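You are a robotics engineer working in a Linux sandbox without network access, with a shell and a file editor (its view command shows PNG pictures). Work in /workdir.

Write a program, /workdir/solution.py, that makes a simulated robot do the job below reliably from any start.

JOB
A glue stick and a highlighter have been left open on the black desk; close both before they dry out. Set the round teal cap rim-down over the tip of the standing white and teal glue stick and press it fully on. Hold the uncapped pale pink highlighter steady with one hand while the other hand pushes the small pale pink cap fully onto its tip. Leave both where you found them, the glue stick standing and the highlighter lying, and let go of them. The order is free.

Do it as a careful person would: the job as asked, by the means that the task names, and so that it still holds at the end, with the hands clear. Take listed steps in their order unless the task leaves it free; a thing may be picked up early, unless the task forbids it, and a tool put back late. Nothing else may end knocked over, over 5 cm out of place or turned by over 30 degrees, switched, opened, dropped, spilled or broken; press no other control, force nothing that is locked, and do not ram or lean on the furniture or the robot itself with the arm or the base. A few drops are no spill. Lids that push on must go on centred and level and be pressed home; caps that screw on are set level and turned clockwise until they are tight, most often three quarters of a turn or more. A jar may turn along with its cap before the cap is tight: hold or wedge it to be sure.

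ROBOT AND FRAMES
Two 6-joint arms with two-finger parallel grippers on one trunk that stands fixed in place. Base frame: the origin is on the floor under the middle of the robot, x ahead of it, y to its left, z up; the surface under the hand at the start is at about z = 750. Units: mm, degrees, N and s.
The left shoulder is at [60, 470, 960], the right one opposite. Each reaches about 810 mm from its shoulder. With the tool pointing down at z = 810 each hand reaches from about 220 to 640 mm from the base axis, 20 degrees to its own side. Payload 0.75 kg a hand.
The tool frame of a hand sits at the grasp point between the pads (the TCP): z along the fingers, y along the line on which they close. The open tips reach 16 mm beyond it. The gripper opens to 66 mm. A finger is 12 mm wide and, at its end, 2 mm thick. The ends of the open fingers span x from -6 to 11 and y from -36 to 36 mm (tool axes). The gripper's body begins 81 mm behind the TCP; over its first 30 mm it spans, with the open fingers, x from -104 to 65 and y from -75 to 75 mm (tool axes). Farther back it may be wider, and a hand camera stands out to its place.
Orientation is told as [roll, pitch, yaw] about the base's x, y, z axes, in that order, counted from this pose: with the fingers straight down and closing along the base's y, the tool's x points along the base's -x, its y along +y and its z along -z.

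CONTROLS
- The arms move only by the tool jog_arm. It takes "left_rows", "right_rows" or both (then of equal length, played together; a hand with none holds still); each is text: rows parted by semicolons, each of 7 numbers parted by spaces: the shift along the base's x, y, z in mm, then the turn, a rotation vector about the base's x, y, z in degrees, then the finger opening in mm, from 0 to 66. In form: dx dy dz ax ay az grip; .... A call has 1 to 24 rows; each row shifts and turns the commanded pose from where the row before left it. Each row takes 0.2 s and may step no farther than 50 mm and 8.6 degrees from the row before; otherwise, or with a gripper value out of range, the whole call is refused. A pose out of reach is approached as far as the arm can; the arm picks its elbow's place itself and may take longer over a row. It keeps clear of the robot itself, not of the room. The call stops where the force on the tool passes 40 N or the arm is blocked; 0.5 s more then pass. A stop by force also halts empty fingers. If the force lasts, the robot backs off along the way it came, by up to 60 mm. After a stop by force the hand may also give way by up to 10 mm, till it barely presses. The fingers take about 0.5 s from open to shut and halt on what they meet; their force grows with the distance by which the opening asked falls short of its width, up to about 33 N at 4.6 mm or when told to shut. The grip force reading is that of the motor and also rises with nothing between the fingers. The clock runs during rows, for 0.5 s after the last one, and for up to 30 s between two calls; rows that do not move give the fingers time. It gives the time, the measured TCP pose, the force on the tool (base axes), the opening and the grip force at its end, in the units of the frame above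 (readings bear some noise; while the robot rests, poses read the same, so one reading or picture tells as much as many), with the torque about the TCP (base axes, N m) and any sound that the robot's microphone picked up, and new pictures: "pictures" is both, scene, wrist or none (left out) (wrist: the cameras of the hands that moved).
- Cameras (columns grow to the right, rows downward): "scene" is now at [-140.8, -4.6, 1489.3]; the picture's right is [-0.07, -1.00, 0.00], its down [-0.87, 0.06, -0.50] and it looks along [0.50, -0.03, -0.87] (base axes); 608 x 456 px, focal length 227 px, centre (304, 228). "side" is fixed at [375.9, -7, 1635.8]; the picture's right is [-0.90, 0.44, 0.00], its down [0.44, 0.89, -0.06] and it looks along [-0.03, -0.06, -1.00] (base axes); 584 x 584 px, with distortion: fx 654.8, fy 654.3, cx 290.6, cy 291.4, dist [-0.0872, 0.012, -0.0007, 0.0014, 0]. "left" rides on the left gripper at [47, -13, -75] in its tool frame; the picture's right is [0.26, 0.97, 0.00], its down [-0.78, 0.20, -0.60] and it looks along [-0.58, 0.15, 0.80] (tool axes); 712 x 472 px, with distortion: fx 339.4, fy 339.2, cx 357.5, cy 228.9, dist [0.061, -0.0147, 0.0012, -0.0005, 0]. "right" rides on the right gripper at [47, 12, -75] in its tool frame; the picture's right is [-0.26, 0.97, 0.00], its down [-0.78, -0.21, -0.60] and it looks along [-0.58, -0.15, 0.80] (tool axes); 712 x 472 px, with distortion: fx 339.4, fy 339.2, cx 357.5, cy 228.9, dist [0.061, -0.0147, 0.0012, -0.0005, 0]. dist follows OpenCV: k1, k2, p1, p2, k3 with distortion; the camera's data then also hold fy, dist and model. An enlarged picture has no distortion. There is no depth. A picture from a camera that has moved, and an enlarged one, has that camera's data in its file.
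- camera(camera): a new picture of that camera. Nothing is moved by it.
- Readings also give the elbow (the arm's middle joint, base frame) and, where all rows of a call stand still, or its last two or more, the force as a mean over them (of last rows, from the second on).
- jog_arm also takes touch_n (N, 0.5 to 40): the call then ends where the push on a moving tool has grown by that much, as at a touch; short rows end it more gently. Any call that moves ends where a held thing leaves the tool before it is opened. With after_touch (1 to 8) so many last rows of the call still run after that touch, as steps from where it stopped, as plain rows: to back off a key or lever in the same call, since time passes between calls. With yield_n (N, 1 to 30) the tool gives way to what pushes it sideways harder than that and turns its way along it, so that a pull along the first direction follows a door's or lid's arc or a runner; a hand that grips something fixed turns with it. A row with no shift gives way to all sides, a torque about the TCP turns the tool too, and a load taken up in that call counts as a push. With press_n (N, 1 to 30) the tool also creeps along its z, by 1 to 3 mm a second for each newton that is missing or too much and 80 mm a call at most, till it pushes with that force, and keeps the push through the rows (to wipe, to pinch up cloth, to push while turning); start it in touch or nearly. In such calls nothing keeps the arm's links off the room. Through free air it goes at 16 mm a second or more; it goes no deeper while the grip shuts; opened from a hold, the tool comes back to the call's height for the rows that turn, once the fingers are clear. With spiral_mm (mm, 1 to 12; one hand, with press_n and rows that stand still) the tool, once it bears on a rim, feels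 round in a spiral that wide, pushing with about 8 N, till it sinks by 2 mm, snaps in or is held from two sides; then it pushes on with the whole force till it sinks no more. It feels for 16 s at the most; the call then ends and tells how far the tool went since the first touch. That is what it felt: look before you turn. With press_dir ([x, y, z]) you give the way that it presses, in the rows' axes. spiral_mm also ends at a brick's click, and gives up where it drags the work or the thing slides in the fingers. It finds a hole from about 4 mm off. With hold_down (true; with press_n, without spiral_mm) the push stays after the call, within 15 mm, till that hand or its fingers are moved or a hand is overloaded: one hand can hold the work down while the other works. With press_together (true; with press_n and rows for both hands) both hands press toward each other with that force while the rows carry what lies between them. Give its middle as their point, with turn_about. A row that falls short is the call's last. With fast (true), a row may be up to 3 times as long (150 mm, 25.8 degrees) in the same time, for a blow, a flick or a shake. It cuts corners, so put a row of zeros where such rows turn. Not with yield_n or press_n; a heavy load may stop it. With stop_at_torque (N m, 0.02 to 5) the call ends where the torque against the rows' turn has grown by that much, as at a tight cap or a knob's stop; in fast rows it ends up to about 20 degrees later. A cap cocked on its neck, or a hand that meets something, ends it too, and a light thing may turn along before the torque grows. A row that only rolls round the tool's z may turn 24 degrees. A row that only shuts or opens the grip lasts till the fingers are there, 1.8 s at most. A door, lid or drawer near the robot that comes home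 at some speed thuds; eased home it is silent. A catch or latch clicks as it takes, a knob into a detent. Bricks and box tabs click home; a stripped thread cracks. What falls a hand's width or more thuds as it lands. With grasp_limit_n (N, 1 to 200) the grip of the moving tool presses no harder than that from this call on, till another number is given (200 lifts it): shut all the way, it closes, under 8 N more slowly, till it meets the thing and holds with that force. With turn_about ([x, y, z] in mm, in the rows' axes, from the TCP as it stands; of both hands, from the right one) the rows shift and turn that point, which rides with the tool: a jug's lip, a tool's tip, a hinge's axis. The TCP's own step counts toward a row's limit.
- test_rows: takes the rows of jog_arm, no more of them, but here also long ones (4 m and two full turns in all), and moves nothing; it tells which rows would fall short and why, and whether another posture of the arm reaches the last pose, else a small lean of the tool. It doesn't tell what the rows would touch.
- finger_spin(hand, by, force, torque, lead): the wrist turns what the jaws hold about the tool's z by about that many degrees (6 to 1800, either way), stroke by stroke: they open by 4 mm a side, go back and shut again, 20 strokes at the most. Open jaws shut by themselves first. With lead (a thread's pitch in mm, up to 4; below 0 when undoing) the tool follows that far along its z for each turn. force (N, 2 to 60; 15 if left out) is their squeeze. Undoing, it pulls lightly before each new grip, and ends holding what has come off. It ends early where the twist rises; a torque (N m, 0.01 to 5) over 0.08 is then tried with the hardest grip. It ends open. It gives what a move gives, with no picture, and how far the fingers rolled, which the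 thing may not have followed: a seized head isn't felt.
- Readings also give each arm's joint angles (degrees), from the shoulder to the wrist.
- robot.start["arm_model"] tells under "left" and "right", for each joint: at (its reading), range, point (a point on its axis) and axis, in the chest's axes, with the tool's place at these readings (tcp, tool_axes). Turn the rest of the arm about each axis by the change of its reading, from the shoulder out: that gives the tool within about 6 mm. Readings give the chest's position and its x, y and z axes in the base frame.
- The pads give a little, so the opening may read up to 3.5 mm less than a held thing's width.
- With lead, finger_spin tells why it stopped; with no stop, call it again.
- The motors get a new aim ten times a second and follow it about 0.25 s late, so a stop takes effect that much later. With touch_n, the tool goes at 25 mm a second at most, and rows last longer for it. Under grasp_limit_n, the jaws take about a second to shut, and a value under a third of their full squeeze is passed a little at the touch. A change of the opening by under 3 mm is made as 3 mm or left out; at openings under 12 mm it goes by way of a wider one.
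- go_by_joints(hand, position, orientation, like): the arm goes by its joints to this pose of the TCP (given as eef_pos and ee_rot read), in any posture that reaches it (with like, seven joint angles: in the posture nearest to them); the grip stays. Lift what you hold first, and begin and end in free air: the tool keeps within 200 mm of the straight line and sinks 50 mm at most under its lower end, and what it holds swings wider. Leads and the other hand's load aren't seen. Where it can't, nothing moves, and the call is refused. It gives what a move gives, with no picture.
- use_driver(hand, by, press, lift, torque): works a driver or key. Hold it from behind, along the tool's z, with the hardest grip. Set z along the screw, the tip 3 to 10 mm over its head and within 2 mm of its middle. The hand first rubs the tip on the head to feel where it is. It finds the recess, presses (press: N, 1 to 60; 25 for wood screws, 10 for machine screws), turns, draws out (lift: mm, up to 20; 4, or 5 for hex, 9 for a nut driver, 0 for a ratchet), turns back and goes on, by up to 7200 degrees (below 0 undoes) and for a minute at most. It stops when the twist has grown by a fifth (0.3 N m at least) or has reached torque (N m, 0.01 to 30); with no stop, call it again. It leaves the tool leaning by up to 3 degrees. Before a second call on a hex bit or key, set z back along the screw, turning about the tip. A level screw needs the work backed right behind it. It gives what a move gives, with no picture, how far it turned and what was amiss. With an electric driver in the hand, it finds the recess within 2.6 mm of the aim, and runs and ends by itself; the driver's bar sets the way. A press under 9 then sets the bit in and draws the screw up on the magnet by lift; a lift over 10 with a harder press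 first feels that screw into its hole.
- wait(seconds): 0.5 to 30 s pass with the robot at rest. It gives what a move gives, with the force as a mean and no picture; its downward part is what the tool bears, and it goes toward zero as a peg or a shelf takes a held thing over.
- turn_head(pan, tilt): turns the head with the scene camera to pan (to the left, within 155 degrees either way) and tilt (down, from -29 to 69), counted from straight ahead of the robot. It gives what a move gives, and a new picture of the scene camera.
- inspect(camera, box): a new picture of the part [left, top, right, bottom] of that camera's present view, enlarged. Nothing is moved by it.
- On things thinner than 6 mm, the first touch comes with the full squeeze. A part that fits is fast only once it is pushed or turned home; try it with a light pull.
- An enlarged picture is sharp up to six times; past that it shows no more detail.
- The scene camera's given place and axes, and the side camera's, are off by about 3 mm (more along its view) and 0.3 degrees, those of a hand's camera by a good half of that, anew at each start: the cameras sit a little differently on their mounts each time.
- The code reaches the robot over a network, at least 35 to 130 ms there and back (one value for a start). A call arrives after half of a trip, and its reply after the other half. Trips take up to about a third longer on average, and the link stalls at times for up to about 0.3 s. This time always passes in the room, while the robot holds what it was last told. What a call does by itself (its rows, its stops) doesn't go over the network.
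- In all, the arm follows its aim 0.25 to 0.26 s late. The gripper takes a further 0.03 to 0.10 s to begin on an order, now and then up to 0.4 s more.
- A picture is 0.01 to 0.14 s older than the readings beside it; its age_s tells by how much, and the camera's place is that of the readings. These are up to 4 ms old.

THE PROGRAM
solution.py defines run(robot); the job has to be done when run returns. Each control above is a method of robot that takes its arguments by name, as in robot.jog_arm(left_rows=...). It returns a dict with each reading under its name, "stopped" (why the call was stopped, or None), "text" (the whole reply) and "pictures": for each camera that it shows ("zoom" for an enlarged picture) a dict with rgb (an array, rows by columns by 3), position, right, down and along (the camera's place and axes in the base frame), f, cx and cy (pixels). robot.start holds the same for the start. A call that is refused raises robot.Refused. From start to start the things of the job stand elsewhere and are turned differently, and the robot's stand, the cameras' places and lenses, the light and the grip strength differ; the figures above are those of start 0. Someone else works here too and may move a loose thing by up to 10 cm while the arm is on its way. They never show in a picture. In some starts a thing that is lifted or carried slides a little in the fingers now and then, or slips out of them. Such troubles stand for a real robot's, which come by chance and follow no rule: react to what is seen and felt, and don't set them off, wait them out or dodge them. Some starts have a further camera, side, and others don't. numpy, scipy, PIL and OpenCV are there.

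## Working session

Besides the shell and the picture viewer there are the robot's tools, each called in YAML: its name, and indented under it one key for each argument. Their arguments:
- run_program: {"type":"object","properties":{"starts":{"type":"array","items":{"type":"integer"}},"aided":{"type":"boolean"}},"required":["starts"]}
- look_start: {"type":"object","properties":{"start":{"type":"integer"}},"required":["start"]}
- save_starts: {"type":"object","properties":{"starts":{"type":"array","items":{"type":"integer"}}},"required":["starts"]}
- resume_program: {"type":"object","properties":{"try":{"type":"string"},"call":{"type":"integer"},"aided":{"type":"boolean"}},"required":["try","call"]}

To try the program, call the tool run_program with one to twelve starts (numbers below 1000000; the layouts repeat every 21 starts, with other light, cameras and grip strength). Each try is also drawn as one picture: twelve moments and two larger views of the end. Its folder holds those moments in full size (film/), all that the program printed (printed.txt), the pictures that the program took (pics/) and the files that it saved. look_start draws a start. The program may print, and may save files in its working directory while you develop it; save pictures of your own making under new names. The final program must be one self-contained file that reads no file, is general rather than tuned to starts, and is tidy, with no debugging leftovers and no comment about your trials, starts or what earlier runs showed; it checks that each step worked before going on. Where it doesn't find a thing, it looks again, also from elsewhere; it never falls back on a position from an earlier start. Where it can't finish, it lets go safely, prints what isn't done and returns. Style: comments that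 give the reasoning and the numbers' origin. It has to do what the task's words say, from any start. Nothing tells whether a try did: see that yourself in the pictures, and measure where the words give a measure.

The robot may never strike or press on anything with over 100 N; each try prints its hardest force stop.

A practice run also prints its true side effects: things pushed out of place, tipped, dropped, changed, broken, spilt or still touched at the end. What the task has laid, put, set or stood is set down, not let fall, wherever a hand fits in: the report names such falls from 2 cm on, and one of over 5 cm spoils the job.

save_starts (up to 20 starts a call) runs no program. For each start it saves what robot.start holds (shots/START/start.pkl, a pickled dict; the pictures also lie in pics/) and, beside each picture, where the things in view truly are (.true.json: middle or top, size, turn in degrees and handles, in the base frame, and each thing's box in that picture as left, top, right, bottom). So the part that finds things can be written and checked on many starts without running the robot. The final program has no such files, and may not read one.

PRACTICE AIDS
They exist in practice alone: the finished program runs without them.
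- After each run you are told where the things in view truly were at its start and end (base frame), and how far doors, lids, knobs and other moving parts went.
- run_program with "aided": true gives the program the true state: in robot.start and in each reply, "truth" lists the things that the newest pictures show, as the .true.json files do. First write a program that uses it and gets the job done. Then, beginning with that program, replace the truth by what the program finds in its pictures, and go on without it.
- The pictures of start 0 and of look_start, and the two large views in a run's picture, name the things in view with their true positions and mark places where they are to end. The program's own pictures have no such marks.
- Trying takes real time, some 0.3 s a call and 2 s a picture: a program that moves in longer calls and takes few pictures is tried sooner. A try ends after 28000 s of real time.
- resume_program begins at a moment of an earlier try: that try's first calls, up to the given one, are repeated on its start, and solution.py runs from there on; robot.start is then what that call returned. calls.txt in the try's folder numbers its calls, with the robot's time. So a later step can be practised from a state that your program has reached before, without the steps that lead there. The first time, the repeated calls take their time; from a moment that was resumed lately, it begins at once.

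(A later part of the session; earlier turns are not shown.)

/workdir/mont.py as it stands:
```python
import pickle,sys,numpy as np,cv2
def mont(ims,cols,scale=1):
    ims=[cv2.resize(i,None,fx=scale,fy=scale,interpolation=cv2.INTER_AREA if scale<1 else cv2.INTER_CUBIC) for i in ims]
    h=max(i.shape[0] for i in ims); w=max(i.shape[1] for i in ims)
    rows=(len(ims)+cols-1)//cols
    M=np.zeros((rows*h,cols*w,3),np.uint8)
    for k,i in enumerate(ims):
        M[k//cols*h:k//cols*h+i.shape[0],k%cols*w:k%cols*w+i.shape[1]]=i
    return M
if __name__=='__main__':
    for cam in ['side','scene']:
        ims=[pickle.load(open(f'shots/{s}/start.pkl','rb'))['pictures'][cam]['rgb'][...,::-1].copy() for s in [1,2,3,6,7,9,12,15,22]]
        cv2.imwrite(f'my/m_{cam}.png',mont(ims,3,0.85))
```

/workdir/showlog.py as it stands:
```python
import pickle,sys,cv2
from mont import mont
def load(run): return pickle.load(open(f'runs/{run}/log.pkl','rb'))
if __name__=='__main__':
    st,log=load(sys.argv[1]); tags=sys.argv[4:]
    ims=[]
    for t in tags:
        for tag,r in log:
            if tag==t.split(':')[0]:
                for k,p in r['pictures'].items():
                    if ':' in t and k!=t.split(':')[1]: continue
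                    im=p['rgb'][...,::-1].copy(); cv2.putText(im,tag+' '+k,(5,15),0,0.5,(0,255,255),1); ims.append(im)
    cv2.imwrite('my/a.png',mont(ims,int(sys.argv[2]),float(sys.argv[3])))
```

```bash
cd /workdir && cat src/10_geom.py src/20_vision.py
```

```text
import itertools

import cv2
import numpy as np
from scipy.ndimage import map_coordinates
from scipy.spatial import ConvexHull
from scipy.spatial.transform import Rotation

UP = np.array([0.0, 0.0, 1.0])
TOOL_DOWN = np.diag([-1.0, 1.0, -1.0])   # the tool's axes at roll, pitch, yaw = 0


# ---------------------------------------------------------------- poses (4 x 4, mm, degrees)

def rot(vector):
    return Rotation.from_rotvec(vector, degrees=True).as_matrix()


def rotvec(matrix):
    return Rotation.from_matrix(matrix).as_rotvec(degrees=True)


def pose(position=(0, 0, 0), axes=np.eye(3)):
    T = np.eye(4)
    T[:3, :3], T[:3, 3] = axes, position
    return T


def inv(T):
    return pose(-T[:3, :3].T @ T[:3, 3], T[:3, :3].T)


def apply(T, points):
    return np.asarray(points, float) @ T[:3, :3].T + T[:3, 3]


def nudge(T, shift=(0, 0, 0), turn=(0, 0, 0), about=None):
    """T turned about a point (its own origin by default) and shifted, in the outer axes."""
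    about = T[:3, 3] if about is None else about
    R = rot(turn)
    return pose(R @ (T[:3, 3] - about) + about + shift, R @ T[:3, :3])


def between(A, B):
    """The shift and the turn that take pose A to pose B."""
    return B[:3, 3] - A[:3, 3], rotvec(B[:3, :3] @ A[:3, :3].T)


def unit(v):
    return np.asarray(v, float) / np.linalg.norm(v)


def swing(a, b):
    """The least turn that takes direction a to direction b."""
    axis = np.cross(a, b)
    size = np.linalg.norm(axis)
    return axis / max(size, 1e-9) * np.degrees(np.arctan2(size, np.dot(a, b)))


def angle(a, b):
    return np.degrees(np.arctan2(np.linalg.norm(np.cross(a, b)), np.dot(a, b)))


def heading(v):
    return np.degrees(np.arctan2(v[1], v[0]))


def leaning(azimuth, tilt):
    """Tool axes with the fingers leaning from straight down toward an azimuth, closing level."""
    return rot([0, 0, azimuth]) @ rot([0, -tilt, 0]) @ TOOL_DOWN


# ---------------------------------------------------------------- the shapes of the four things

def rod(width, z0, z1, bevel0=0.0, bevel1=0.0):
    """Corners of a bevelled cylinder along z."""
    a = np.linspace(0, 2 * np.pi, 72, endpoint=False)
    r = width / 2
    rings = [(r - bevel0, z0), (r, z0 + bevel0), (r, z1 - bevel1), (r - bevel1, z1)]
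    return np.vstack([np.c_[k * np.cos(a), k * np.sin(a), np.full(len(a), z)] for k, z in rings])


def bar(wx, wy, z0, z1, radius):
    """Corners of a box along z with rounded edges."""
    ball = np.array([unit(v) for v in itertools.product(range(4), repeat=3) if max(v) == 3])
    corner = ball * radius + np.array([wx, wy, z1 - z0]) / 2 - radius
    return np.vstack([corner * s for s in itertools.product((-1, 1), repeat=3)]) + [0, 0, (z0 + z1) / 2]


def box(xs, ys, zs):
    return np.array(list(itertools.product(xs, ys, zs)), float)


class Shape:
    """Convex, coloured parts stacked along z."""

    def __init__(self, parts, is_round):
        self.parts, self.is_round = parts, is_round
        corners = np.vstack([v for _, v in parts])
        self.z0, self.z1 = corners[:, 2].min(), corners[:, 2].max()
        self.radius = corners[:, 1].max()
        self.middle = np.array([0, 0, (self.z0 + self.z1) / 2])
        self.bounds = box((-self.radius, self.radius), (-self.radius, self.radius), (self.z0, self.z1))


# Sizes in mm, measured on the parts. Each has z toward its closed end or tip. The origin is a
# cap's rim, the glue stick's foot, and the highlighter's shoulder, where its cap comes to sit.
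STICK_SHOULDER = 61.8
STICK_BODY = [("white", rod(25.15, 0, 15.8, 0.3, 0.3)), ("teal", rod(23.9, 15.8, 19.8)),
              ("white", rod(24.65, 19.8, 59.8)), ("teal", rod(24.3, 59.8, STICK_SHOULDER, 0, 0.6))]
STICK = Shape(STICK_BODY + [("teal", rod(19.0, STICK_SHOULDER, 76.4, 0, 0.6)),
                            ("white", rod(16.1, 76.4, 82.0, 0, 0.35))], True)
TEAL_CAP = Shape([("teal", rod(25.0, 0, 34.6, 0.1, 1.1))], True)
PEN_BODY = [("pink", bar(12, 12, -129, 0, 1.3))]
PEN = Shape(PEN_BODY + [("pink", rod(7.0, 0, 13.9, 0, 0.4)), ("pink", bar(2, 4, 13.9, 22, 0.3))], False)
PINK_CAP = Shape([("pink", bar(12, 12, 0, 35.7, 1.3))], False)


# ---------------------------------------------------------------- fitting a shape to a picture

def ramp(x, low, high):
    return np.clip((x - low) / (high - low), 0, 1)


class View:
    """An enlarged picture (these have no distortion) and how teal, pink or white each pixel is."""

    def __init__(self, picture):
        self.rgb = picture["rgb"].astype(np.float32)
        self.size = np.array(self.rgb.shape[1::-1])
        self.f = picture["f"]
        self.centre = np.array([picture["cx"], picture["cy"]]) - 0.5
        self.T = camera_pose(picture)
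        smooth = cv2.GaussianBlur(self.rgb, (0, 0), 0.8)
        r, g, b = smooth.transpose(2, 0, 1)
        self.light = smooth.min(2)
        self.dark = max(10.0, min(80.0, np.percentile(self.light, 30)))   # the desk's level
        teal = ramp((np.minimum(g, b) - r) / (np.maximum(g, b) + 15), 0.08, 0.2)
        # Beige has red over green too, but also green over blue; lit pink may burn out to white.
        pink = np.maximum(ramp(r - g - 0.6 * np.maximum(g - b, 0), 4 + 0.015 * r, 10 + 0.035 * r), ramp(r, 240, 250))
        white = ramp(self.light, 1.2 * self.dark + 8, 1.7 * self.dark + 20) * (1 - teal)
        self.colour = {"teal": teal, "pink": pink, "white": white}

    def pixels(self, points):
        return points[..., :2] / points[..., 2:] * self.f + self.centre

    def ray(self, pixel):
        return unit(np.r_[(pixel - self.centre) / self.f, 1])


def camera_pose(picture):
    axes = np.array([picture["right"], picture["down"], picture["along"]]).T
    return pose(picture["position"], Rotation.from_matrix(axes).as_matrix())


def hidden(points, solids):
    """Which points (camera frame) lie in or behind one of these convex solids (lists of planes)."""
    out = np.zeros(len(points), bool)
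    for planes in solids:
        rate = points @ planes[:, :3].T
        t = -planes[:, 3] / np.where(abs(rate) < 1e-9, 1e-9, rate)
        enter = np.where(rate < 0, t, 0).max(1)
        leave = np.where(rate >= 0, t, 1).min(1)
        out |= np.maximum(enter, 0) < np.minimum(leave, 1)
    return out


class Outline:
    """Points, `step` pixels apart, where a shape at pose C (camera frame) shows an edge."""

    def __init__(self, view, shape, C, solids, step):
        hulls = []
        for _, corners in shape.parts:
            # A long part may pass beside the lens: cut it off 20 mm in front of it.
            corners = corners.copy()
            short = np.clip(20 - apply(C, corners)[:, 2], 0, None)
            corners[:, 2] += short / (C[2, 2] if abs(C[2, 2]) > 0.05 else 1)
            u = view.pixels(apply(C, corners))
            ring = cv2.convexHull(u.astype(np.float32), returnPoints=False)[:, 0]
            ring = np.r_[ring, ring[0]]
            edge = np.diff(u[ring], axis=0)
            length = np.linalg.norm(edge, axis=1) + 1e-9
            hulls.append((corners[ring], u[ring], np.c_[edge[:, 1], -edge[:, 0]] / length[:, None], length))

        def depth(k, at):
            _, u, normal, length = hulls[k]
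            return ((u[:-1] * normal).sum(1) - at @ normal.T)[:, length > 1e-3].min(1)

        # Of stacked parts, the one nearer to the lens along the axis hides the other.
        eye = inv(C)[2, 3]
        away = [max(v[:, 2].min() - eye, eye - v[:, 2].max(), 0) for _, v in shape.parts]
        found = []
        for k, (colour, _) in enumerate(shape.parts):
            corners, _, normal, length = hulls[k]
            run = np.r_[0, np.cumsum(length)]
            t = np.arange(step / 2, min(run[-1], 20000), step)
            i = np.searchsorted(run, t) - 1
            z = apply(C, corners)[:, 2]
            w = (t - run[i]) / length[i]
            w = (w * z[i] / (w * z[i] + (1 - w) * z[i + 1]))[:, None]
            X, n = corners[i] * (1 - w) + corners[i + 1] * w, normal[i]
            if shape.is_round and len(hulls) == 1 and 0 < unit(inv(C)[:3, 3] - [0, 0, shape.z1])[2] < 0.42:
                # Gloss pales an end face seen at under 25 degrees: use its near edge, not its far one.
                X[X[:, 2] > shape.z1 - 0.01, :2] *= -1
            at = view.pixels(apply(C, X))
            keep = ((at > -view.size / 3) & (at < view.size * 4 / 3)).all(1) & ~hidden(apply(C, X), solids)
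            beyond = np.full(len(at), "", "U5")
            for j in sorted(set(range(len(hulls))) - {k}, key=lambda j: -away[j]):
                if away[j] < away[k]:
                    keep &= (depth(j, at) < -1.5) & (depth(j, at + 3 * n) < 0)
                else:
                    beyond[depth(j, at + 2 * n) > 0] = shape.parts[j][0]
            keep &= beyond != colour
            # Teal is the surest colour, so an edge between white and teal counts as the teal's.
            flip = beyond == "teal"
            found.append((X[keep], np.where(flip[:, None], -n, n)[keep], np.where(flip, "teal", colour)[keep]))
        self.points, self.normals, self.colours = (np.concatenate(v) for v in zip(*found))


def find_edges(view, line, C, reach):
    """For each outline point the nearest good edge along its normal: pixel, in view, found."""
    n, rows = line.normals, np.arange(len(line.points))
    at = view.pixels(apply(C, line.points))
    s = np.arange(-reach - 7, reach + 8.0)
    across = np.c_[-n[:, 1], n[:, 0]][:, None, None] * np.array([-1.5, 0, 1.5])[:, None]
    grid = (at[:, None] + s[:, None] * n[:, None])[:, :, None] + across
    in_view = ((grid >= 0) & (grid <= view.size - 1)).all((1, 2, 3))

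    def profile(image):
        return map_coordinates(image, [grid[..., 1], grid[..., 0]], order=1).mean(2)

    own = np.zeros(grid.shape[:2])
    for colour in set(line.colours):
        own += profile(view.colour[colour]) * (line.colours == colour)[:, None]
    # Gloss greys a part's very edge, so its colour only vouches for an edge; the slope places it.
    inner = np.max([np.roll(own, k, 1) for k in range(2, 7)], 0)
    outer = np.mean([np.roll(own, -k, 1) for k in range(2, 5)], 0)
    rgb = np.stack([profile(view.rgb[..., c]) for c in range(3)], -1)
    step = np.roll(rgb, 1, 1) - np.roll(rgb, -1, 1)
    slope = np.linalg.norm(step, axis=2)
    peak = (slope >= np.roll(slope, 1, 1)) & (slope >= np.roll(slope, -1, 1)) & (abs(s) <= reach)
    score = peak * slope / (slope + 25) * inner * (1 - 0.75 * outer)
    best = np.maximum(np.argmax(score * np.exp(-0.5 * (s / (1.2 * reach)) ** 2), 1), 2)
    near = best[:, None] + np.arange(-2, 3)
    weight = (step[rows[:, None], near] * step[rows, best][:, None]).sum(-1)
    weight = np.clip(weight - 0.4 * weight[:, 2:3], 0, None)
    offset = (weight * s[near]).sum(1) / (weight.sum(1) + 1e-9)
    return at + offset[:, None] * n, in_view, in_view & (score[rows, best] > 0.1)


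class Fit:
    """A shape's pose C in the camera frame, and the share of its `count` outline points found.

    `cov` is what the picture alone leaves open, and `rest` the step by which it would go on.
    """

    def __init__(self, C, share=0.0, count=0, cov=None, rest=None):
        self.C, self.share, self.count, self.cov, self.rest = C, share, count, cov, rest


def refine(view, shape, C, solids, guess, trust, reaches):
    """Robust least squares on the edges within these reaches (mm), held to a guess by `trust`."""
    for mm in reaches:
        distance = apply(C, shape.middle)[2]
        if distance < 25:
            return Fit(C)
        reach = int(np.clip(mm * view.f / distance, 3, 60))
        line = Outline(view, shape, C, solids, np.clip(view.f / distance * 0.6, 2, 5))
        if len(line.points) < 12:
            return Fit(C)
        at, in_view, found = find_edges(view, line, C, reach)
        if found.sum() < 12:
            return Fit(C)
        X, n, at = line.points[found], line.normals[found], at[found]
        scale = max(0.7, reach / 3)
        for _ in range(5):
            P = apply(C, X)
            miss = ((view.pixels(P) - at) * n).sum(1)
            pull = np.c_[n, -(n * P[:, :2]).sum(1) / P[:, 2]] * view.f / P[:, 2:]
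            J = np.c_[pull, np.radians(np.cross(P - C[:3, 3], pull))]
            # Neighbouring points share their errors, so each counts as twice the scale off.
            w = 1 / (1 + (miss / scale) ** 2) ** 2 / (2 * scale) ** 2
            known = J.T @ (J * w[:, None])
            d = -np.linalg.solve(known + trust, J.T @ (w * miss) + trust @ np.r_[between(guess, C)])
            C = nudge(C, d[:3], d[3:])
    cov = np.linalg.inv(known + 1e-4 * np.eye(6))
    rest = -cov @ J.T @ (w * miss) - d
    if shape.is_round:
        cov[3:, 3:] += 1e4 * np.outer(C[:3, 2], C[:3, 2])
    return Fit(C, (1 / (1 + (miss / 1.3) ** 2)).sum() / in_view.sum(), int(in_view.sum()), cov, rest)


def slide(view, shape, C, solids, reach, spins):
    """The pose, shifted by up to `reach` pixels and spun in the picture, whose outline fits best."""
    middle = apply(C, shape.middle)
    gap = max(1.5, 1.5 * view.f / max(middle[2], 50))
    steps = np.arange(-reach, reach + 1, max(1, gap / 1.2, reach / 40))
    shifts = np.stack(np.meshgrid(steps, steps), -1).reshape(-1, 2)
    soft = {c: cv2.GaussianBlur(view.colour[c], (0, 0), gap / 1.5) for c, _ in shape.parts}
    best, best_pose = 0, C
    for spin in spins:
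        B = nudge(C, turn=unit(middle) * spin, about=middle)
        line = Outline(view, shape, B, solids, max(3, 1.5 * gap))
        if not len(line.points):
            continue
        at = view.pixels(apply(B, line.points))
        total = np.zeros(len(shifts))
        for colour in set(line.colours):
            mine = line.colours == colour
            inner, outer = (map_coordinates(soft[colour], (at[mine] + k * gap * line.normals[mine]
                                                           + shifts[:, None]).T[::-1], order=0, cval=np.nan)
                            for k in (-1, 1))
            # A point without an edge costs, or a bar would slide along to bring more of it in view.
            total += np.nansum(inner - outer - 0.3, 0)
        if total.max() > best:
            anchor = np.clip(at, 0, view.size).mean(0)
            turn = swing(view.ray(anchor), view.ray(anchor + shifts[np.argmax(total)]))
            best, best_pose = total.max(), pose(axes=rot(turn)) @ B
    return best_pose


def locate(view, shape, guess, spread, solids):
    """Fits a shape to a picture, from a guess at its pose whose covariance is `spread`."""
    trust = np.linalg.inv(4 * spread + np.eye(6))
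    mm, degrees = (np.sqrt(np.linalg.eigvalsh(M)[-1]) for M in (spread[:3, :3], spread[3:5, 3:5]))
    fine = (1.5, 1, 0.6, 0.4, 0.4)
    fits = [refine(view, shape, guess, solids, guess, trust, fine)]
    if fits[0].share < 0.9:
        reach = min((3 * mm + 2) / max(apply(guess, shape.middle)[2], 50), 0.35) * view.f
        C = slide(view, shape, guess, solids, reach, min(degrees + 2, 6) * np.array([0, -1, 1, -2, 2]))
        fits.append(refine(view, shape, C, solids, guess, trust, (4, 4, 2.5) * int(mm > 2) + fine))
    best = max(fits, key=lambda fit: fit.share)
    if not shape.is_round and 0.3 < best.share < 0.95:
        # A square bar rolled a little either way has nearly the same outline: try both.
        for roll in (-10, 10):
            fits.append(refine(view, shape, nudge(best.C, turn=best.C[:3, 2] * roll), solids, guess, trust, fine))
    return max(fits, key=lambda fit: fit.share)
```

```bash
cd /workdir && cat src/30_arm.py src/40_world.py
```

```text
# ---------------------------------------------------------------- one arm

JOINTS = [0, 1, 3, 4, 5, 6]      # the readings list a seventh joint that these arms lack
# Degrees by which a joint's aim must lead it before friction lets it follow (measured; taken a
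# little short, so that a move falls short rather than overshoots).
PLAY = np.array([0.18, 1.1, 0.22, 0.12, 0.2, 0.08])


def line(A, B, mm=30.0, degrees=6.0):
    """Poses after A along the straight way to B, at most so far apart."""
    shift, turn = between(A, B)
    n = int(max(1, np.ceil(np.linalg.norm(shift) / mm), np.ceil(np.linalg.norm(turn) / degrees)))
    return [nudge(A, shift * k / n, turn * k / n) for k in range(1, n + 1)]


class Arm:
    """An arm's kinematics and moves. Its joints truly stand `offset` from what the motors read."""

    def __init__(self, robot, hand):
        self.robot, self.hand = robot, hand
        model, chest = robot.start["arm_model"][hand], np.array(robot.start["chest position"])
        self.rest, self.range, self.points, self.axes = (
            np.array(model[key], float)[JOINTS] for key in ("at", "range", "point", "axis"))
        self.points += chest
        self.axes /= np.linalg.norm(self.axes, axis=1)[:, None]
        self.rest_pose = pose(model["tcp"] + chest, Rotation.from_matrix(np.transpose(model["tool_axes"])).as_matrix())
        self.offset, self.play = np.zeros(6), np.zeros(6)
        self.read(robot.start)
        self.aim, self.opening = self.reading, 66.0
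        self.sag = np.zeros(3), np.zeros(3)      # from where the tool rests to its aim, play apart
        self.lens = robot.start["pictures"][hand]
        self.mount = inv(self.reading) @ camera_pose(self.lens)

    def forward(self, q):
        """The tool's pose, and its shift and turn for each degree of each joint."""
        T, axes, points = np.eye(4), [], []
        for R, axis, point in zip(rot(self.axes * (q - self.rest)[:, None]), self.axes, self.points):
            axes.append(T[:3, :3] @ axis)
            points.append(apply(T, point))
            T = T @ pose(point - R @ point, R)
        T = T @ self.rest_pose
        return T, np.c_[np.radians(np.cross(axes, T[:3, 3] - points)), axes].T

    def solve(self, T, q):
        """The joint angles near q that come closest to a pose, and by how much they miss it."""
        weight = np.repeat([1.0, 3.0], 3)
        for _ in range(40):
            at, J = self.forward(q)
            miss, J = np.r_[between(at, T)] * weight, J * weight[:, None]
            step = np.linalg.solve(J.T @ J + 0.01 * np.eye(6), J.T @ miss)
            if abs(step).max() < 1e-3:
                break
            q = np.clip(q + step * min(1, 15 / abs(step).max()), *self.range.T)
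        return q, np.linalg.norm(miss)

    @property
    def T(self):
        """Where the tool truly is, as far as is known."""
        return self.forward(self.q + self.offset)[0]

    def read(self, reply):
        def get(name):
            return np.array(reply[f"{self.hand}_{name}"], float)

        axes = Rotation.from_euler("xyz", get("ee_rot"), degrees=True).as_matrix() @ TOOL_DOWN
        self.reading = pose(get("eef_pos"), axes)
        self.q = self.solve(self.reading, get("joint angles")[JOINTS])[0]
        self.force, self.gap, self.reply = get("contact_force"), float(get("finger_gap")), reply

    def jog(self, aims, **options):
        """Plays rows through these aims. Returns whether they ran to their end."""
        aims = [T for A, B in zip([self.aim] + aims, aims) for T in line(A, B, 49, 8.4)]
        for k in range(0, len(aims), 24):
            rows = []
            for aim in aims[k:k + 24]:
                rows.append(" ".join(f"{v:.3f}" for v in np.r_[between(self.aim, aim) + (self.opening,)]))
                self.aim = aim
            self.read(self.robot.jog_arm(**{f"{self.hand}_rows": ";".join(rows)}, **options))
            if self.reply["stopped"]:      # a stop takes the aim back to where the tool is
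                self.aim, self.play = self.reading, np.zeros(6)
                return False
        return True

    def follow(self, path, lead=0.0):
        """Goes through true poses, each joint's aim leading by its play, and by `lead` degrees."""
        q, play, aims = self.q, self.play, []
        for T in path:
            step = self.solve(T, q + self.offset)[0] - self.offset - q
            q, play = q + step, np.clip(play + 6 * step, -PLAY, PLAY)
            aims.append(nudge(self.forward(q + play + lead)[0], *self.sag))
        if not self.jog(aims):
            return False
        self.play = np.clip(play + q - self.q, -PLAY, PLAY)
        return True

    def go(self, T, within=3.0, mm=30.0, tries=5):
        """Moves straight through free air, and again till the tool is within so many mm."""
        for _ in range(tries):
            if not self.follow(line(self.T, T, mm)):
                return False
            self.sag = between(self.forward(self.q + self.play)[0], self.aim)
            shift, turn = between(self.T, T)
            # Height is the coarsest of an arm's moves, and matters least.
            if np.linalg.norm(np.r_[shift * [1, 1, 0.5], turn * 0.5]) < within:
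                break
        return True

    def sweep(self, q):
        """Goes to these true joint angles, all joints together."""
        start = self.q + self.offset
        n = int(abs(q - start).max() / 4) + 1
        self.jog([nudge(self.forward(start + (q - start) * k / n - self.offset)[0], *self.sag) for k in range(1, n + 1)])
        self.play = np.sign(q - start) * PLAY

    def grip(self, opening):
        self.opening = opening
        self.jog([self.aim])

    def fingers(self, gap=None):
        """The corners of the two toed-in fingers in the tool's frame, measured in its pictures."""
        y = (self.gap if gap is None else gap) / 2
        one = np.vstack([box((-1, 7), (y, y + 2), (16,)), box((-6, 12), (y + 0.6, y + 6), (0,)),
                         box((-24, 30), (y + 6, y + 30), (-60,))])
        return [one, one * [1, -1, 1]]


# ---------------------------------------------------------------- where hands and things truly are

DESK = 750.0
# How far each joint may truly stand from its reading, in degrees; the wrist is the loosest.
OFFSET_SPREAD = np.array([2.0, 1.5, 1.5, 4.0, 3.0, 4.0])


def carry(arm_to_point):
    """What a shift and turn at one point come to at another point of the same body."""
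    A = np.eye(6)
    A[:3, 3:] = np.radians(np.cross(np.eye(3), arm_to_point)).T
    return A


def both(R):
    return np.kron(np.eye(2), R)


class Thing:
    """A shape with its pose in the room, or, while a hand has it, in that hand's frame."""

    def __init__(self, name, shape, slot):
        self.name, self.shape, self.slot = name, shape, slot
        self.place, self.holder = None, None

    @property
    def T(self):
        return self.holder.T @ self.place if self.holder else self.place


class World:
    """A Kalman filter on the arms' offsets, the head camera's error and the things' poses."""

    def __init__(self, robot):
        self.robot = robot
        self.arms = {hand: Arm(robot, hand) for hand in ("left", "right")}
        slots = [slice(k, k + 6) for k in range(0, 42, 6)]
        self.slot = dict(zip(("left", "right", "scene"), slots))
        self.things = self.stick, self.teal_cap, self.pen, self.pink_cap = [Thing(*v) for v in zip(
            ("glue stick", "teal cap", "highlighter", "pink cap"), (STICK, TEAL_CAP, PEN, PINK_CAP), slots[3:])]
        self.P = np.diag(np.r_[OFFSET_SPREAD, OFFSET_SPREAD, 3, 3, 3, 0.3, 0.3, 0.3, np.ones(24)] ** 2)
        self.head_error, self.head_lens = np.zeros(6), robot.start["pictures"]["scene"]
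        self.seen_at = {hand: arm.q for hand, arm in self.arms.items()}

    def put(self, thing, T, spread):
        """Starts anew on a thing's pose in the room."""
        thing.place, thing.holder = T, None
        self.P[thing.slot], self.P[:, thing.slot] = 0, 0
        self.loosen(thing, spread)

    def loosen(self, thing, spread):
        self.P[thing.slot, thing.slot] += np.diag(np.square(spread, dtype=float))

    def change_frame(self, thing, holder):
        """Hands a thing over from the room to a hand, or back (holder None)."""
        arm, T = holder or thing.holder, thing.T
        self.drift(arm)
        F = np.eye(42)
        F[thing.slot] = self.thing_rows(thing)
        if holder:
            F[thing.slot] = both(arm.T[:3, :3].T) @ (F[thing.slot] - self.camera_rows(arm.hand, T[:3, 3]))
        self.P = F @ self.P @ F.T
        thing.place, thing.holder = inv(arm.T) @ T if holder else T, holder

    def drift(self, arm):
        """Posture and slack change the offsets a little with every move."""
        moved = abs(arm.q - self.seen_at[arm.hand])
        spread = OFFSET_SPREAD * min(moved.max() / 120, 0.8) + np.minimum(0.3 * moved, 0.08) + 0.02
        slot = self.slot[arm.hand]
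        self.P[slot, slot] += np.diag(spread ** 2)
        self.seen_at[arm.hand] = arm.q

    def camera(self, name):
        if name == "scene":
            return nudge(camera_pose(self.head_lens), self.head_error[:3], self.head_error[3:])
        return self.arms[name].T @ self.arms[name].mount

    def camera_rows(self, name, point):
        """How the filter's errors move a point that rides with a camera."""
        rows = np.zeros((6, 42))
        if name == "scene":
            T, J = self.camera(name), np.eye(6)
        else:
            T, J = self.arms[name].forward(self.arms[name].q + self.arms[name].offset)
        rows[:, self.slot[name]] = carry(point - T[:3, 3]) @ J
        return rows

    def thing_rows(self, thing):
        """How the filter's errors move a thing."""
        rows = self.camera_rows(thing.holder.hand, thing.T[:3, 3]) if thing.holder else np.zeros((6, 42))
        rows[:, thing.slot] = both(thing.holder.T[:3, :3]) if thing.holder else np.eye(6)
        return rows

    def update(self, H, miss, noise, gate=np.inf):
        """Takes in a measurement, unless it lies more than `gate` standard deviations off."""
        S = H @ self.P @ H.T + noise
        if miss @ np.linalg.solve(S, miss) > gate ** 2:
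            return False
        gain = self.P @ H.T @ np.linalg.inv(S)
        self.P -= gain @ S @ gain.T
        self.P = (self.P + self.P.T) / 2
        x = gain @ miss
        self.head_error += x[self.slot["scene"]]
        for hand, arm in self.arms.items():
            arm.offset = arm.offset + x[self.slot[hand]]
        for thing in self.things:
            if thing.place is not None:
                thing.place = nudge(thing.place, *x[thing.slot].reshape(2, 3))
        return True

    def doubt(self, name, thing):
        """How uncertain a thing's middle and its turn are as seen from a camera: mm, degrees."""
        middle = apply(thing.T, thing.shape.middle)
        H = carry(middle - thing.T[:3, 3]) @ self.thing_rows(thing) - self.camera_rows(name, middle)
        S = H @ self.P @ H.T
        across = np.eye(3) - np.outer(thing.T[:3, 2], thing.T[:3, 2]) * thing.shape.is_round
        return np.sqrt([np.linalg.eigvalsh(M)[-1] for M in (S[:3, :3], across @ S[3:, 3:] @ across)])

    def picture(self, name, points, margin):
        """An enlarged picture of these points of the room, with a margin in mm."""
        lens = self.head_lens if name == "scene" else self.arms[name].lens
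        size = np.array(lens["rgb"].shape[1::-1])
        p = apply(inv(self.camera(name)), points)
        depth = np.maximum(p[:, 2:], 30)
        u = np.clip(p[:, :2] / depth, -1.3, 1.3)
        u *= 1 + lens.get("dist", [0])[0] * (u ** 2).sum(1, keepdims=True)
        u, room = u * lens["f"] + [lens["cx"], lens["cy"]], margin / depth * lens["f"]
        low, high = np.clip((u - room).min(0), 0, size), np.clip((u + room).max(0), 0, size)
        half = size * np.clip(((high - low) / size).max(), 1 / 6, 1) / 2     # sharp up to six times
        middle = np.clip((low + high) / 2, half, size - half)
        corners = [int(v) for v in np.r_[middle - half, middle + half]]
        view = View(self.robot.inspect(camera=name, box=corners)["pictures"]["zoom"])
        if name != "scene":      # the arm may have crept since its last reading
            arm = self.arms[name]
            arm.q = arm.solve(view.T @ inv(arm.mount), arm.q)[0]
        return view

    def solids(self, name, thing):
        """What may hide a thing from a camera: the fingers and the other things."""
        to_camera = inv(self.camera(name))
        bodies = [apply(arm.T, finger) for arm in self.arms.values() for finger in arm.fingers(arm.gap + 1)]
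        bodies += [apply(other.T, corners) for other in self.things if other is not thing and other.place is not None
                   for _, corners in other.shape.parts]
        return [ConvexHull(apply(to_camera, corners)).equations for corners in bodies]

    def measure(self, name, view, thing, gate=6.0):
        """Looks for a thing in a picture about where it is expected, and takes in what is found."""
        camera = self.camera(name)
        guess = inv(camera) @ thing.T
        H = both(camera[:3, :3].T) @ (self.thing_rows(thing) - self.camera_rows(name, thing.T[:3, 3]))
        fit = locate(view, thing.shape, guess, H @ self.P @ H.T, self.solids(name, thing))
        self.note(name, view, thing, guess, fit)
        if fit.share < 0.6 or fit.count < 25:
            return False
        miss = np.r_[between(guess, fit.C)]
        # Beyond the fit's own scatter: 0.4 % of the distance from the shapes' sizes, and a part
        # of the miss, since the filter takes turns to be small.
        extra = np.repeat([0.1, 0.3] + 0.04 * np.linalg.norm(miss.reshape(2, 3), axis=1), 3)
        noise = fit.cov + np.diag(extra ** 2)
        noise[:3, :3] += np.outer(fit.C[:3, 3], fit.C[:3, 3]) * 0.004 ** 2
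        return self.update(H, miss + fit.rest, noise, gate)

    def note(self, *args):
        pass

    def look(self, name, things, points=None, margin=5.0):
        """One picture of some things (or of given points on them); returns those that were found."""
        latest = max((arm.reply for arm in self.arms.values()), key=lambda reply: reply["clock"])
        for arm in self.arms.values():
            arm.read(latest)
            self.drift(arm)
        if points is None:
            points = np.vstack([apply(thing.T, thing.shape.bounds) for thing in things])
        view = self.picture(name, points, margin + 2.5 * max(self.doubt(name, thing)[0] for thing in things))
        return [thing for thing in things if self.measure(name, view, thing)]
```

```bash
cd /workdir && cat dev_log.py exp.py devlib.py showfits.py
```

```text
import pickle, time
np.set_printoptions(precision=2,suppress=True,linewidth=200)
class Logged:
    def __init__(s,robot):
        s._r=robot; s.start=robot.start; s.Refused=robot.Refused; s.log=[]; s.tag=''; s.truth={t['name']:t for t in robot.start.get('truth',[])}
    def __getattr__(s,name):
        f=getattr(s._r,name)
        def call(**kw):
            r=f(**kw); r['call']=(name,kw); s.log.append((s.tag,r))
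            for t in r.get('truth',[]) or []: s.truth[t['name']]=t
            return r
        return call
    def save(s): pickle.dump((s.start,s.log),open('log.pkl','wb'))
def true_pose(t):
    c=np.array(t['centre'])
    if t['name']=='highlighter':
        R=rot([0,0,t['yaw']+90])@rot([0,90,0]); return pose(c+R[:,2]*53.5,R)
    return pose([c[0],c[1],750],rot([0,0,t['yaw']]))
TN={'glue stick':'glue stick','teal cap':'glue stick cap','highlighter':'highlighter','pink cap':'highlighter cap'}
def dev_note(self,name,view,thing,guess,fit):
    R=self.robot; r=R.log[-1][1]; so=self.solids(name,thing)
    r.setdefault('fits',[]).append(dict(thing=thing.name,cam=name,shape=thing.shape.parts,guess=guess,C=fit.C,share=fit.share,count=fit.count,solids=so,cov=fit.cov))
    s,t=between(guess,fit.C); sd=np.sqrt(np.diag(fit.cov)) if fit.cov is not None else 0
    print('   #%d %s %-11s share %.2f n %d miss'%(len(R.log),name[0],thing.name,fit.share,fit.count),s,t,'doubt',self.doubt(name,thing),'sd',sd)
World.note=dev_note
def from_truth(W):
    for t in W.things:
        W.put(t,true_pose(W.robot.truth[TN[t.name]]),[3,3,0.5,0.1,0.1,3])
def save_state(W):
    W.robot.save()
    pickle.dump(dict(P=W.P,seen=W.seen_at,head=(W.head_error,W.head_lens),arms={h:{k:v for k,v in vars(a).items() if k not in('robot','reply')} for h,a in W.arms.items()},things=[(t.place,t.holder and t.holder.hand) for t in W.things],start={k:v for k,v in W.robot.start.items()}),open('state.pkl','wb'))
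def load_state(robot,run):
    S=pickle.load(open('/workdir/runs/%s/state.pkl'%run,'rb')); R=Logged(robot)
    R.start=S.get('start') or pickle.load(open('/workdir/runs/%s/log.pkl'%run,'rb'))[0]
    W=World(R); W.P=S['P']
    for h,a in W.arms.items(): vars(a).update(S['arms'][h])
    W.seen_at={h:a.q for h,a in W.arms.items()}
    if 'head' in S: W.head_error,W.head_lens=S['head']
    for t,(p,h) in zip(W.things,S['things']): t.place,t.holder=p,h and W.arms[h]
    r=R.wait(seconds=0.5)
    for a in W.arms.values(): a.read(r)
    return R,W
def run(robot):
    R=Logged(robot); W=World(R); L,A=W.arms['left'],W.arms['right']; from_truth(W)
    def say(a,tag,goal=None):
        print(tag,'#%d'%len(R.log),a.T[:3,3],'err',np.r_[between(goal,a.T)] if goal is not None else '','off',a.offset,'F',a.force,'gap',a.gap,'q',a.q,a.reply['stopped'] or '')
    try:
        A.go(pose([300,-330,1000],leaning(45,0)),10)
        cap,pen=W.pink_cap,W.pen
        def grasp(back=0,up=0):
            Rg=leaning(heading(cap.T[:3,1]),40); return pose(cap.T[:3,3]+[0,0,24+up]-Rg@[3,0,6+back],Rg)
        for b,u in ((90,20),(50,10),(28,4)):
            g=grasp(b,u); L.go(g,1.5); say(L,'hover',g); W.look('left',[cap,pen],apply(cap.T,cap.shape.bounds))
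        L.grip(32)
        g=grasp(); L.go(g,1,6); say(L,'at',g); W.look('left',[cap])
        L.grip(0); say(L,'shut'); W.look('left',[cap]) if 0 else 0; W.change_frame(cap,L); W.loosen(cap,[.5,2,.5,2,1,2]); W.look('left',[cap]); print(cap.place)
        g=nudge(L.T,[0,0,110]); L.go(g,10,15); say(L,'lift',g); W.loosen(cap,[.3,.3,.3,1,1,1]); W.look('left',[cap]); print(cap.place)
        L.go(pose([330,120,980],leaning(-52,40)),10)
        def grasp(up=0):
            Rg=leaning(heading(pen.T[:3,2]),0); p=apply(pen.T,[0,0,-20]); p[2]=pen.T[2,3]+up
            return pose(p-Rg@[3,0,12],Rg)
        for u in (90,45,20):
            g=grasp(u); A.go(g,1.5); say(A,'hover',g); W.look('right',[pen])
        A.grip(32)
        g=grasp(); A.go(g,1,6); say(A,'at',g); W.look('right',[pen])
        A.grip(0); say(A,'shut'); W.change_frame(pen,A); W.loosen(pen,[.5,2,1,2,1,2]); W.look('right',[pen]); print(pen.place)
        g=nudge(A.T,[0,0,150]); A.go(g,10,15); say(A,'lift',g); W.loosen(pen,[.3,.3,.3,1,1,1]); W.look('right',[pen]); print(pen.place)
        S=np.array([400,-60,0]); az=heading(S-A.points[1])
        def stand(h):
            T=pose(S,leaning(az,90)); C=T@pen.place; T=nudge(T,turn=swing(C[:3,2],UP)); C=T@pen.place
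            return nudge(T,S+[0,0,750+129+h]-C[:3,3])
        q,miss=A.solve(stand(50),np.array([az,20,130,0,-70,0.])); print(q,miss)
        A.sweep(q); say(A,'swept',stand(50)); W.look('right',[pen]); W.look('scene',[pen])
        def over(h,back=0):
            T=pose(L.T[:3,3],leaning(az-90,40)); C=T@cap.place
            T=nudge(T,turn=swing(C[:3,2],pen.T[:3,2])); C=T@cap.place
            return nudge(T,apply(pen.T,[0,0,h])-C[:3,3]-back*unit(T[:3,2]*[1,1,0]))
        for h in (20,10,5,1,-3):
            g=stand(h); A.go(g,2,10,tries=3 if h>15 else 1); say(A,'stand %d'%h,g); print(R.truth['highlighter']['centre'],R.truth['highlighter']['tilt'],apply(pen.T,pen.shape.middle))
            W.look('scene',[pen]) if h in (20,-3) else 0
        def look(cam):
            W.loosen(pen,[.1,.1,.1,.1,.3,.1])
            W.look(cam,[pen,cap],np.vstack([apply(pen.T,box((-6,6),(-6,6),(-15,22))),apply(cap.T,cap.shape.bounds)]))
            print('REL',cam,apply(inv(pen.T),cap.T[:3,3]),rotvec((inv(pen.T)@cap.T)[:3,:3]))
        for h,b in ((45,60),(40,20),(32,0),(27,0)):
            g=over(h,b); L.go(g,0.7,30 if b>50 else 8); say(L,'over',g); look('left')
            if b==0: look('right')
    finally: save_state(W)
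import glob,pickle,sys,time
for _f in sorted(glob.glob('/workdir/src/*.py')): exec(compile(open(_f).read(),_f,'exec'))
from showlog import load
from mont import mont
np.set_printoptions(precision=2,suppress=True,linewidth=170)
SH={'glue stick':STICK,'glue stick cap':TEAL_CAP,'highlighter':PEN,'highlighter cap':PINK_CAP}
def true_pose(t):
    c=np.array(t['centre'])
    if t['name']=='highlighter':
        R=rot([0,0,t['yaw']+90])@rot([0,90,0]); return pose(c+R[:,2]*53.5,R)
    return pose([c[0],c[1],750],rot([0,0,t['yaw']]))
def draw(view,shape,C,solids=(),im=None,col=(0,255,255)):
    im=np.ascontiguousarray(view.rgb[...,::-1]).astype(np.uint8) if im is None else im
    try:
        l=Outline(view,shape,C,solids,5)
        at,iv,ok=find_edges(view,l,C,3)
    except Exception: return im
    for u,a,o in zip(view.pixels(apply(C,l.points)),at,ok):
        cv2.circle(im,tuple(int(v) for v in u*16),12,(0,255,0) if o and np.linalg.norm(u-a)<1.2 else (0,0,255),-1,cv2.LINE_AA,4)
    return im
def plot(series,w=620,h=150,title=''):
    im=np.full((h,w,3),255,np.uint8); lo=min(np.nanmin(s) for s in series); hi=max(np.nanmax(s) for s in series)+1e-9
    cols=[(200,80,0),(0,100,255),(0,160,0),(160,0,160)]
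    for s,c in zip(series,cols):
        pts=np.c_[45+np.arange(len(s))*(w-50)/max(1,len(s)-1),h-8-(np.array(s)-lo)/(hi-lo)*(h-16)]
        cv2.polylines(im,[(pts*16).astype(np.int32)],False,c,1,cv2.LINE_AA,4)
        for p in pts: cv2.circle(im,tuple(int(v*16) for v in p),24,c,-1,cv2.LINE_AA,4)
    cv2.putText(im,'%.2f'%hi,(0,12),0,.4,(0,0,0)); cv2.putText(im,'%.2f'%lo,(0,h-4),0,.4,(0,0,0)); cv2.putText(im,title,(0,h//2),0,.4,(0,0,0))
    return im
from devlib import *
# usage: showfits.py RUN cols scale n n n ...   (call numbers; none = all)
st,log=load(sys.argv[1]); want=[int(v) for v in sys.argv[4:]]; ims=[]
for k,(tag,r) in enumerate(log,1):
    if want and k not in want: continue
    for cam,p in r['pictures'].items():
        im=p['rgb'][...,::-1].copy()
        if 'fits' in r:
            v=View(p)
            for f in r['fits']:
                sh=Shape(f["shape"],"teal" in [c for c,_ in f["shape"]]); im=draw(v,sh,f['C'],f['solids'],im)
            if '-m' in __import__('os').environ.get('OPT',''):
                g=np.stack(np.meshgrid(np.arange(0,v.size[0],8),np.arange(0,v.size[1],8)),-1).reshape(-1,2)
                P=np.c_[(g-v.centre)/v.f,np.ones(len(g))]*400
                for u in g[hidden(P,r['fits'][0]['solids'][:4])]: im[u[1],u[0]]=(255,255,0)
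        cv2.putText(im,'#%d '%k+' '.join('%.2f'%f['share'] for f in r.get('fits',[])),(5,22),0,0.8,(0,255,255),2); ims.append(im)
cv2.imwrite('my/a.png',mont(ims,int(sys.argv[2]),float(sys.argv[3])))
```

```bash
cd /workdir && cut -c1-220 runs/015_start0/printed.txt | tail -50; tail -15 runs/015_start0/calls.txt | cut -c1-200
```

```text
shut #41 [390.99 -92.2  767.32] err  off [-0.24 -0.   -0.36 -0.4   1.39  0.35] F [5.8 6.5 0.2] gap 10.8 q [49.07 44.26 79.78  0.28 54.78  3.76] 
   #42 r highlighter share 0.94 n 191 miss [-0.4   0.08  0.36] [ 0.16 -0.45  0.49] doubt [2.77 2.13] sd [0.12 0.21 1.73 0.57 1.57 1.05]
[[  0.01  -0.01  -1.   -16.99]
 [  0.     1.    -0.01  -0.87]
 [  1.    -0.     0.01  11.32]
 [  0.     0.     0.     1.  ]]
lift #43 [390.43 -90.02 912.45] err [-0.75  2.97 -5.29 -0.27  0.42  0.01] off [-0.23 -0.02 -0.32 -0.43  1.36  0.36] F [-0.9 -0.5 -9.3] gap 10.8 q [49.25 32.78 70.67  0.37 75.86  3.91] 
   #44 r highlighter share 0.94 n 202 miss [ 0.08  0.55 -0.99] [-4.19  0.79  0.24] doubt [1.47 1.53] sd [0.11 0.19 1.52 0.55 1.48 0.84]
[[ -0.05  -0.01  -1.   -17.05]
 [ -0.01   1.    -0.01  -0.81]
 [  1.     0.01  -0.05  10.61]
 [  0.     0.     0.     1.  ]]
[ 50.47  28.67 126.62   0.18 -62.45  -0.44] 6.353818692465909e-05
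swept #46 [394.75 -64.52 911.03] err [ 2.6   3.82 -1.45 -0.66 -0.29  0.76] off [-0.25  0.07 -0.48 -0.37  1.53  0.31] F [  8.4   9.9 -12.2] gap 10.8 q [ 50.36  29.06 126.05  -0.69 -63.07  -0.87] 
   #47 r highlighter share 0.95 n 182 miss [ 0.04 -0.84  0.31] [ 1.85 -0.36 -0.74] doubt [1.1  1.08] sd [0.13 0.2  1.84 0.62 1.74 1.1 ]
   #48 s highlighter share 0.85 n 181 miss [ -2.1    3.35 -17.84] [ 0.31  0.65 -0.72] doubt [20.73  4.46] sd [ 0.28  4.19 15.68  1.05  2.91  5.17]
stand 20 #51 [392.58 -66.32 884.41] err [ 0.29  1.92  1.84  0.42 -0.06 -0.24] off [ 0.34 -1.1  -0.26 -0.03  3.   -0.07] F [  5.9   5.2 -13.3] gap 10.8 q [ 50.44  36.27 125.27   0.78 -71.87  -0.13] 
[401.0, -59.0, 842.0] 1 [400.37 -57.84 847.4 ]
   #52 s highlighter share 0.88 n 169 miss [ -0.27   3.07 -13.11] [ 0.55  0.11 -0.11] doubt [8.63 2.11] sd [ 0.45  4.51 18.96  1.28  3.05  5.56]
stand 10 #53 [389.38 -67.46 871.52] err [-2.97  0.73 -1.07 -0.06  0.03  0.51] off [ 0.74 -1.65  0.09  0.21  3.   -0.35] F [-8.1 -5.4 11. ] gap 10.8 q [ 49.9   38.91 124.93  -0.42 -73.66   0.22] 
[400.0, -61.0, 826.0] 1 [396.93 -59.24 834.42]
stand 5 #54 [391.86 -65.89 871.  ] err [-0.49  2.29  3.41  0.61 -0.42  0.31] off [ 0.74 -1.65  0.09  0.21  3.   -0.35] F [-7.7 -7.3 12.6] gap 10.8 q [ 49.86  39.73 124.14  -0.25 -74.5    0.24] 
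[402.0, -60.0, 825.0] 1 [399.74 -57.27 834.05]
stand 1 #55 [392.84 -66.51 871.1 ] err [ 0.49  1.68  7.51  1.18 -0.61  0.2 ] off [ 0.74 -1.65  0.09  0.21  3.   -0.35] F [-8.7 -5.8 15.8] gap 10.8 q [ 49.72  40.1  124.    -0.29 -75.29   0.47] 
[403.0, -60.0, 825.0] 1 [400.86 -57.53 834.27]
stand -3 #56 [395.61 -65.47 870.88] err [ 3.26  2.72 11.28  1.81 -0.94 -0.1 ] off [ 0.74 -1.65  0.09  0.21  3.   -0.35] F [-7.1 -6.8 21.8] gap 10.9 q [ 49.64  40.76 123.28  -0.05 -75.92   0.55] 
[405.0, -59.0, 826.0] 2 [403.88 -56.13 834.19]
   #57 s highlighter share 0.87 n 167 miss [-0.28  1.58 -9.01] [-1.25  1.02 -0.73] doubt [7.56 1.87] sd [ 0.49  4.8  20.58  1.48  3.31  5.82]
over #62 [347.52 -20.05 963.94] err [-1.28  1.23 -0.01 -0.01  0.15  0.05] off [ 2.29 -0.49  1.31 -4.81 -2.47 -1.04] F [-5.3  9.2 -3.2] gap 10.8 q [ 63.23  22.67  85.52 -23.51  40.63  43.76] 
   #63 l highlighter share 0.72 n 79 miss [ 8.1  -5.08  5.  ] [ 0.6   1.94 -2.07] doubt [20.95  4.15] sd [ 2.87 17.34 45.98 12.75 24.32  5.76]
   #63 l pink cap    share 0.82 n 129 miss [ 0.3  -2.61  1.52] [-0.6   0.66 -0.72] doubt [0.46 1.35] sd [0.2  0.57 0.53 7.53 1.17 0.8 ]
REL left [-9.31 64.81 49.43] [ -2.1    0.7  178.46]
over #68 [382.49 -44.73 955.9 ] err [ 0.44  0.83 -1.86  0.09 -0.12 -0.05] off [ 3.05 -0.78  1.2  -5.43 -2.5  -2.81] F [ 10.5 -18.2   0.9] gap 10.8 q [ 60.02  30.54  74.85 -19.61  42.44  39.95] 
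   #69 l highlighter share 0.83 n 111 miss [-0.49 -2.93  5.03] [-0.78 -1.02 -0.14] doubt [7.39 2.54] sd [0.14 1.11 2.6  2.03 1.87 0.64]
   #69 l pink cap    share 0.84 n 129 miss [ 0.35 -2.65  1.74] [-1.15  0.48 -0.56] doubt [0.46 1.35] sd [0.14 0.44 0.36 5.31 0.83 0.59]
REL left [-0.99 25.12 40.38] [   0.3     0.63 -178.47]
over #74 [399.4  -57.92 946.17] err [-0.67  0.53 -1.9   0.31  0.12 -0.1 ] off [ 3.08 -1.03  0.98 -5.01 -1.65 -3.21] F [-1.9  3.9 -7.9] gap 10.8 q [ 58.91  35.45  68.79 -18.06  42.87  37.57] 
   #75 l highlighter share 0.85 n 119 miss [-0.83  0.19  0.98] [ 0.13  0.12 -0.09] doubt [3.27 1.55] sd [0.11 0.68 1.5  1.3  1.41 0.48]
   #75 l pink cap    share 0.62 n 131 miss [ 0.46 -2.84 -0.06] [-1.41  0.71  0.27] doubt [0.46 1.34] sd [0.16 0.43 0.44 5.16 0.85 0.64]
REL left [ 0.5   4.14 29.03] [   0.2     0.26 -178.49]
   #76 r highlighter share 0.67 n 102 miss [-0.07 -0.34  1.24] [0.45 0.1  0.14] doubt [1.03 0.9 ] sd [0.11 0.19 1.51 0.99 1.31 0.86]
   #76 r pink cap    share 0.81 n 48 miss [ 0.2  -4.71  0.26] [ 1.24  1.74 -3.5 ] doubt [1.67 1.54] sd [ 1.99  4.59 25.08 16.97  5.56  2.41]
REL right [ 0.37  3.54 30.73] [   0.35    0.3  -178.51]
over #81 [402.63 -59.01 942.11] err [ 0.24  0.81 -0.04  0.03  0.19  0.03] off [ 3.01 -1.04  1.05 -4.99 -1.71 -3.28] F [ 12.7 -21.   -0.5] gap 10.8 q [ 58.67  36.17  68.3  -17.79  42.47  37.55] 
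   #82 l highlighter share 0.87 n 124 miss [-0.39 -0.44  0.47] [-0.01  0.04 -0.03] doubt [1.84 1.08] sd [0.1  0.6  1.36 1.22 1.3  0.43]
   #82 l pink cap    share 0.64 n 131 miss [ 0.47 -2.92  0.1 ] [-1.25  0.68  0.08] doubt [0.46 1.34] sd [0.14 0.4  0.4  4.82 0.77 0.56]
REL left [ 0.75  1.18 25.37] [  -0.3     0.47 -178.44]
   #83 r highlighter share 0.65 n 103 miss [-0.   -0.11  1.12] [ 0.25 -0.14 -0.18] doubt [0.96 0.81] sd [0.1  0.18 1.45 1.29 1.27 0.8 ]
   #83 r pink cap    share 0.24 n 52 miss [ 0.15 -0.76  0.  ] [ 0.09 -0.57 -0.44] doubt [1.36 1.48] sd [ 3.81 15.38 78.61 45.58 10.67 12.91]
REL right [ 0.93  0.61 27.29] [  -0.15    0.48 -178.35]
69 67.9 s inspect
70 69.8 s jog_arm
71 70.6 s jog_arm
72 71.3 s jog_arm
73 72.4 s jog_arm
74 73.2 s jog_arm
75 73.2 s inspect
76 73.9 s inspect
77 75.4 s jog_arm
78 76.2 s jog_arm
79 76.9 s jog_arm
80 77.7 s jog_arm
81 78.5 s jog_arm
82 78.5 s inspect
83 79.1 s inspect
```

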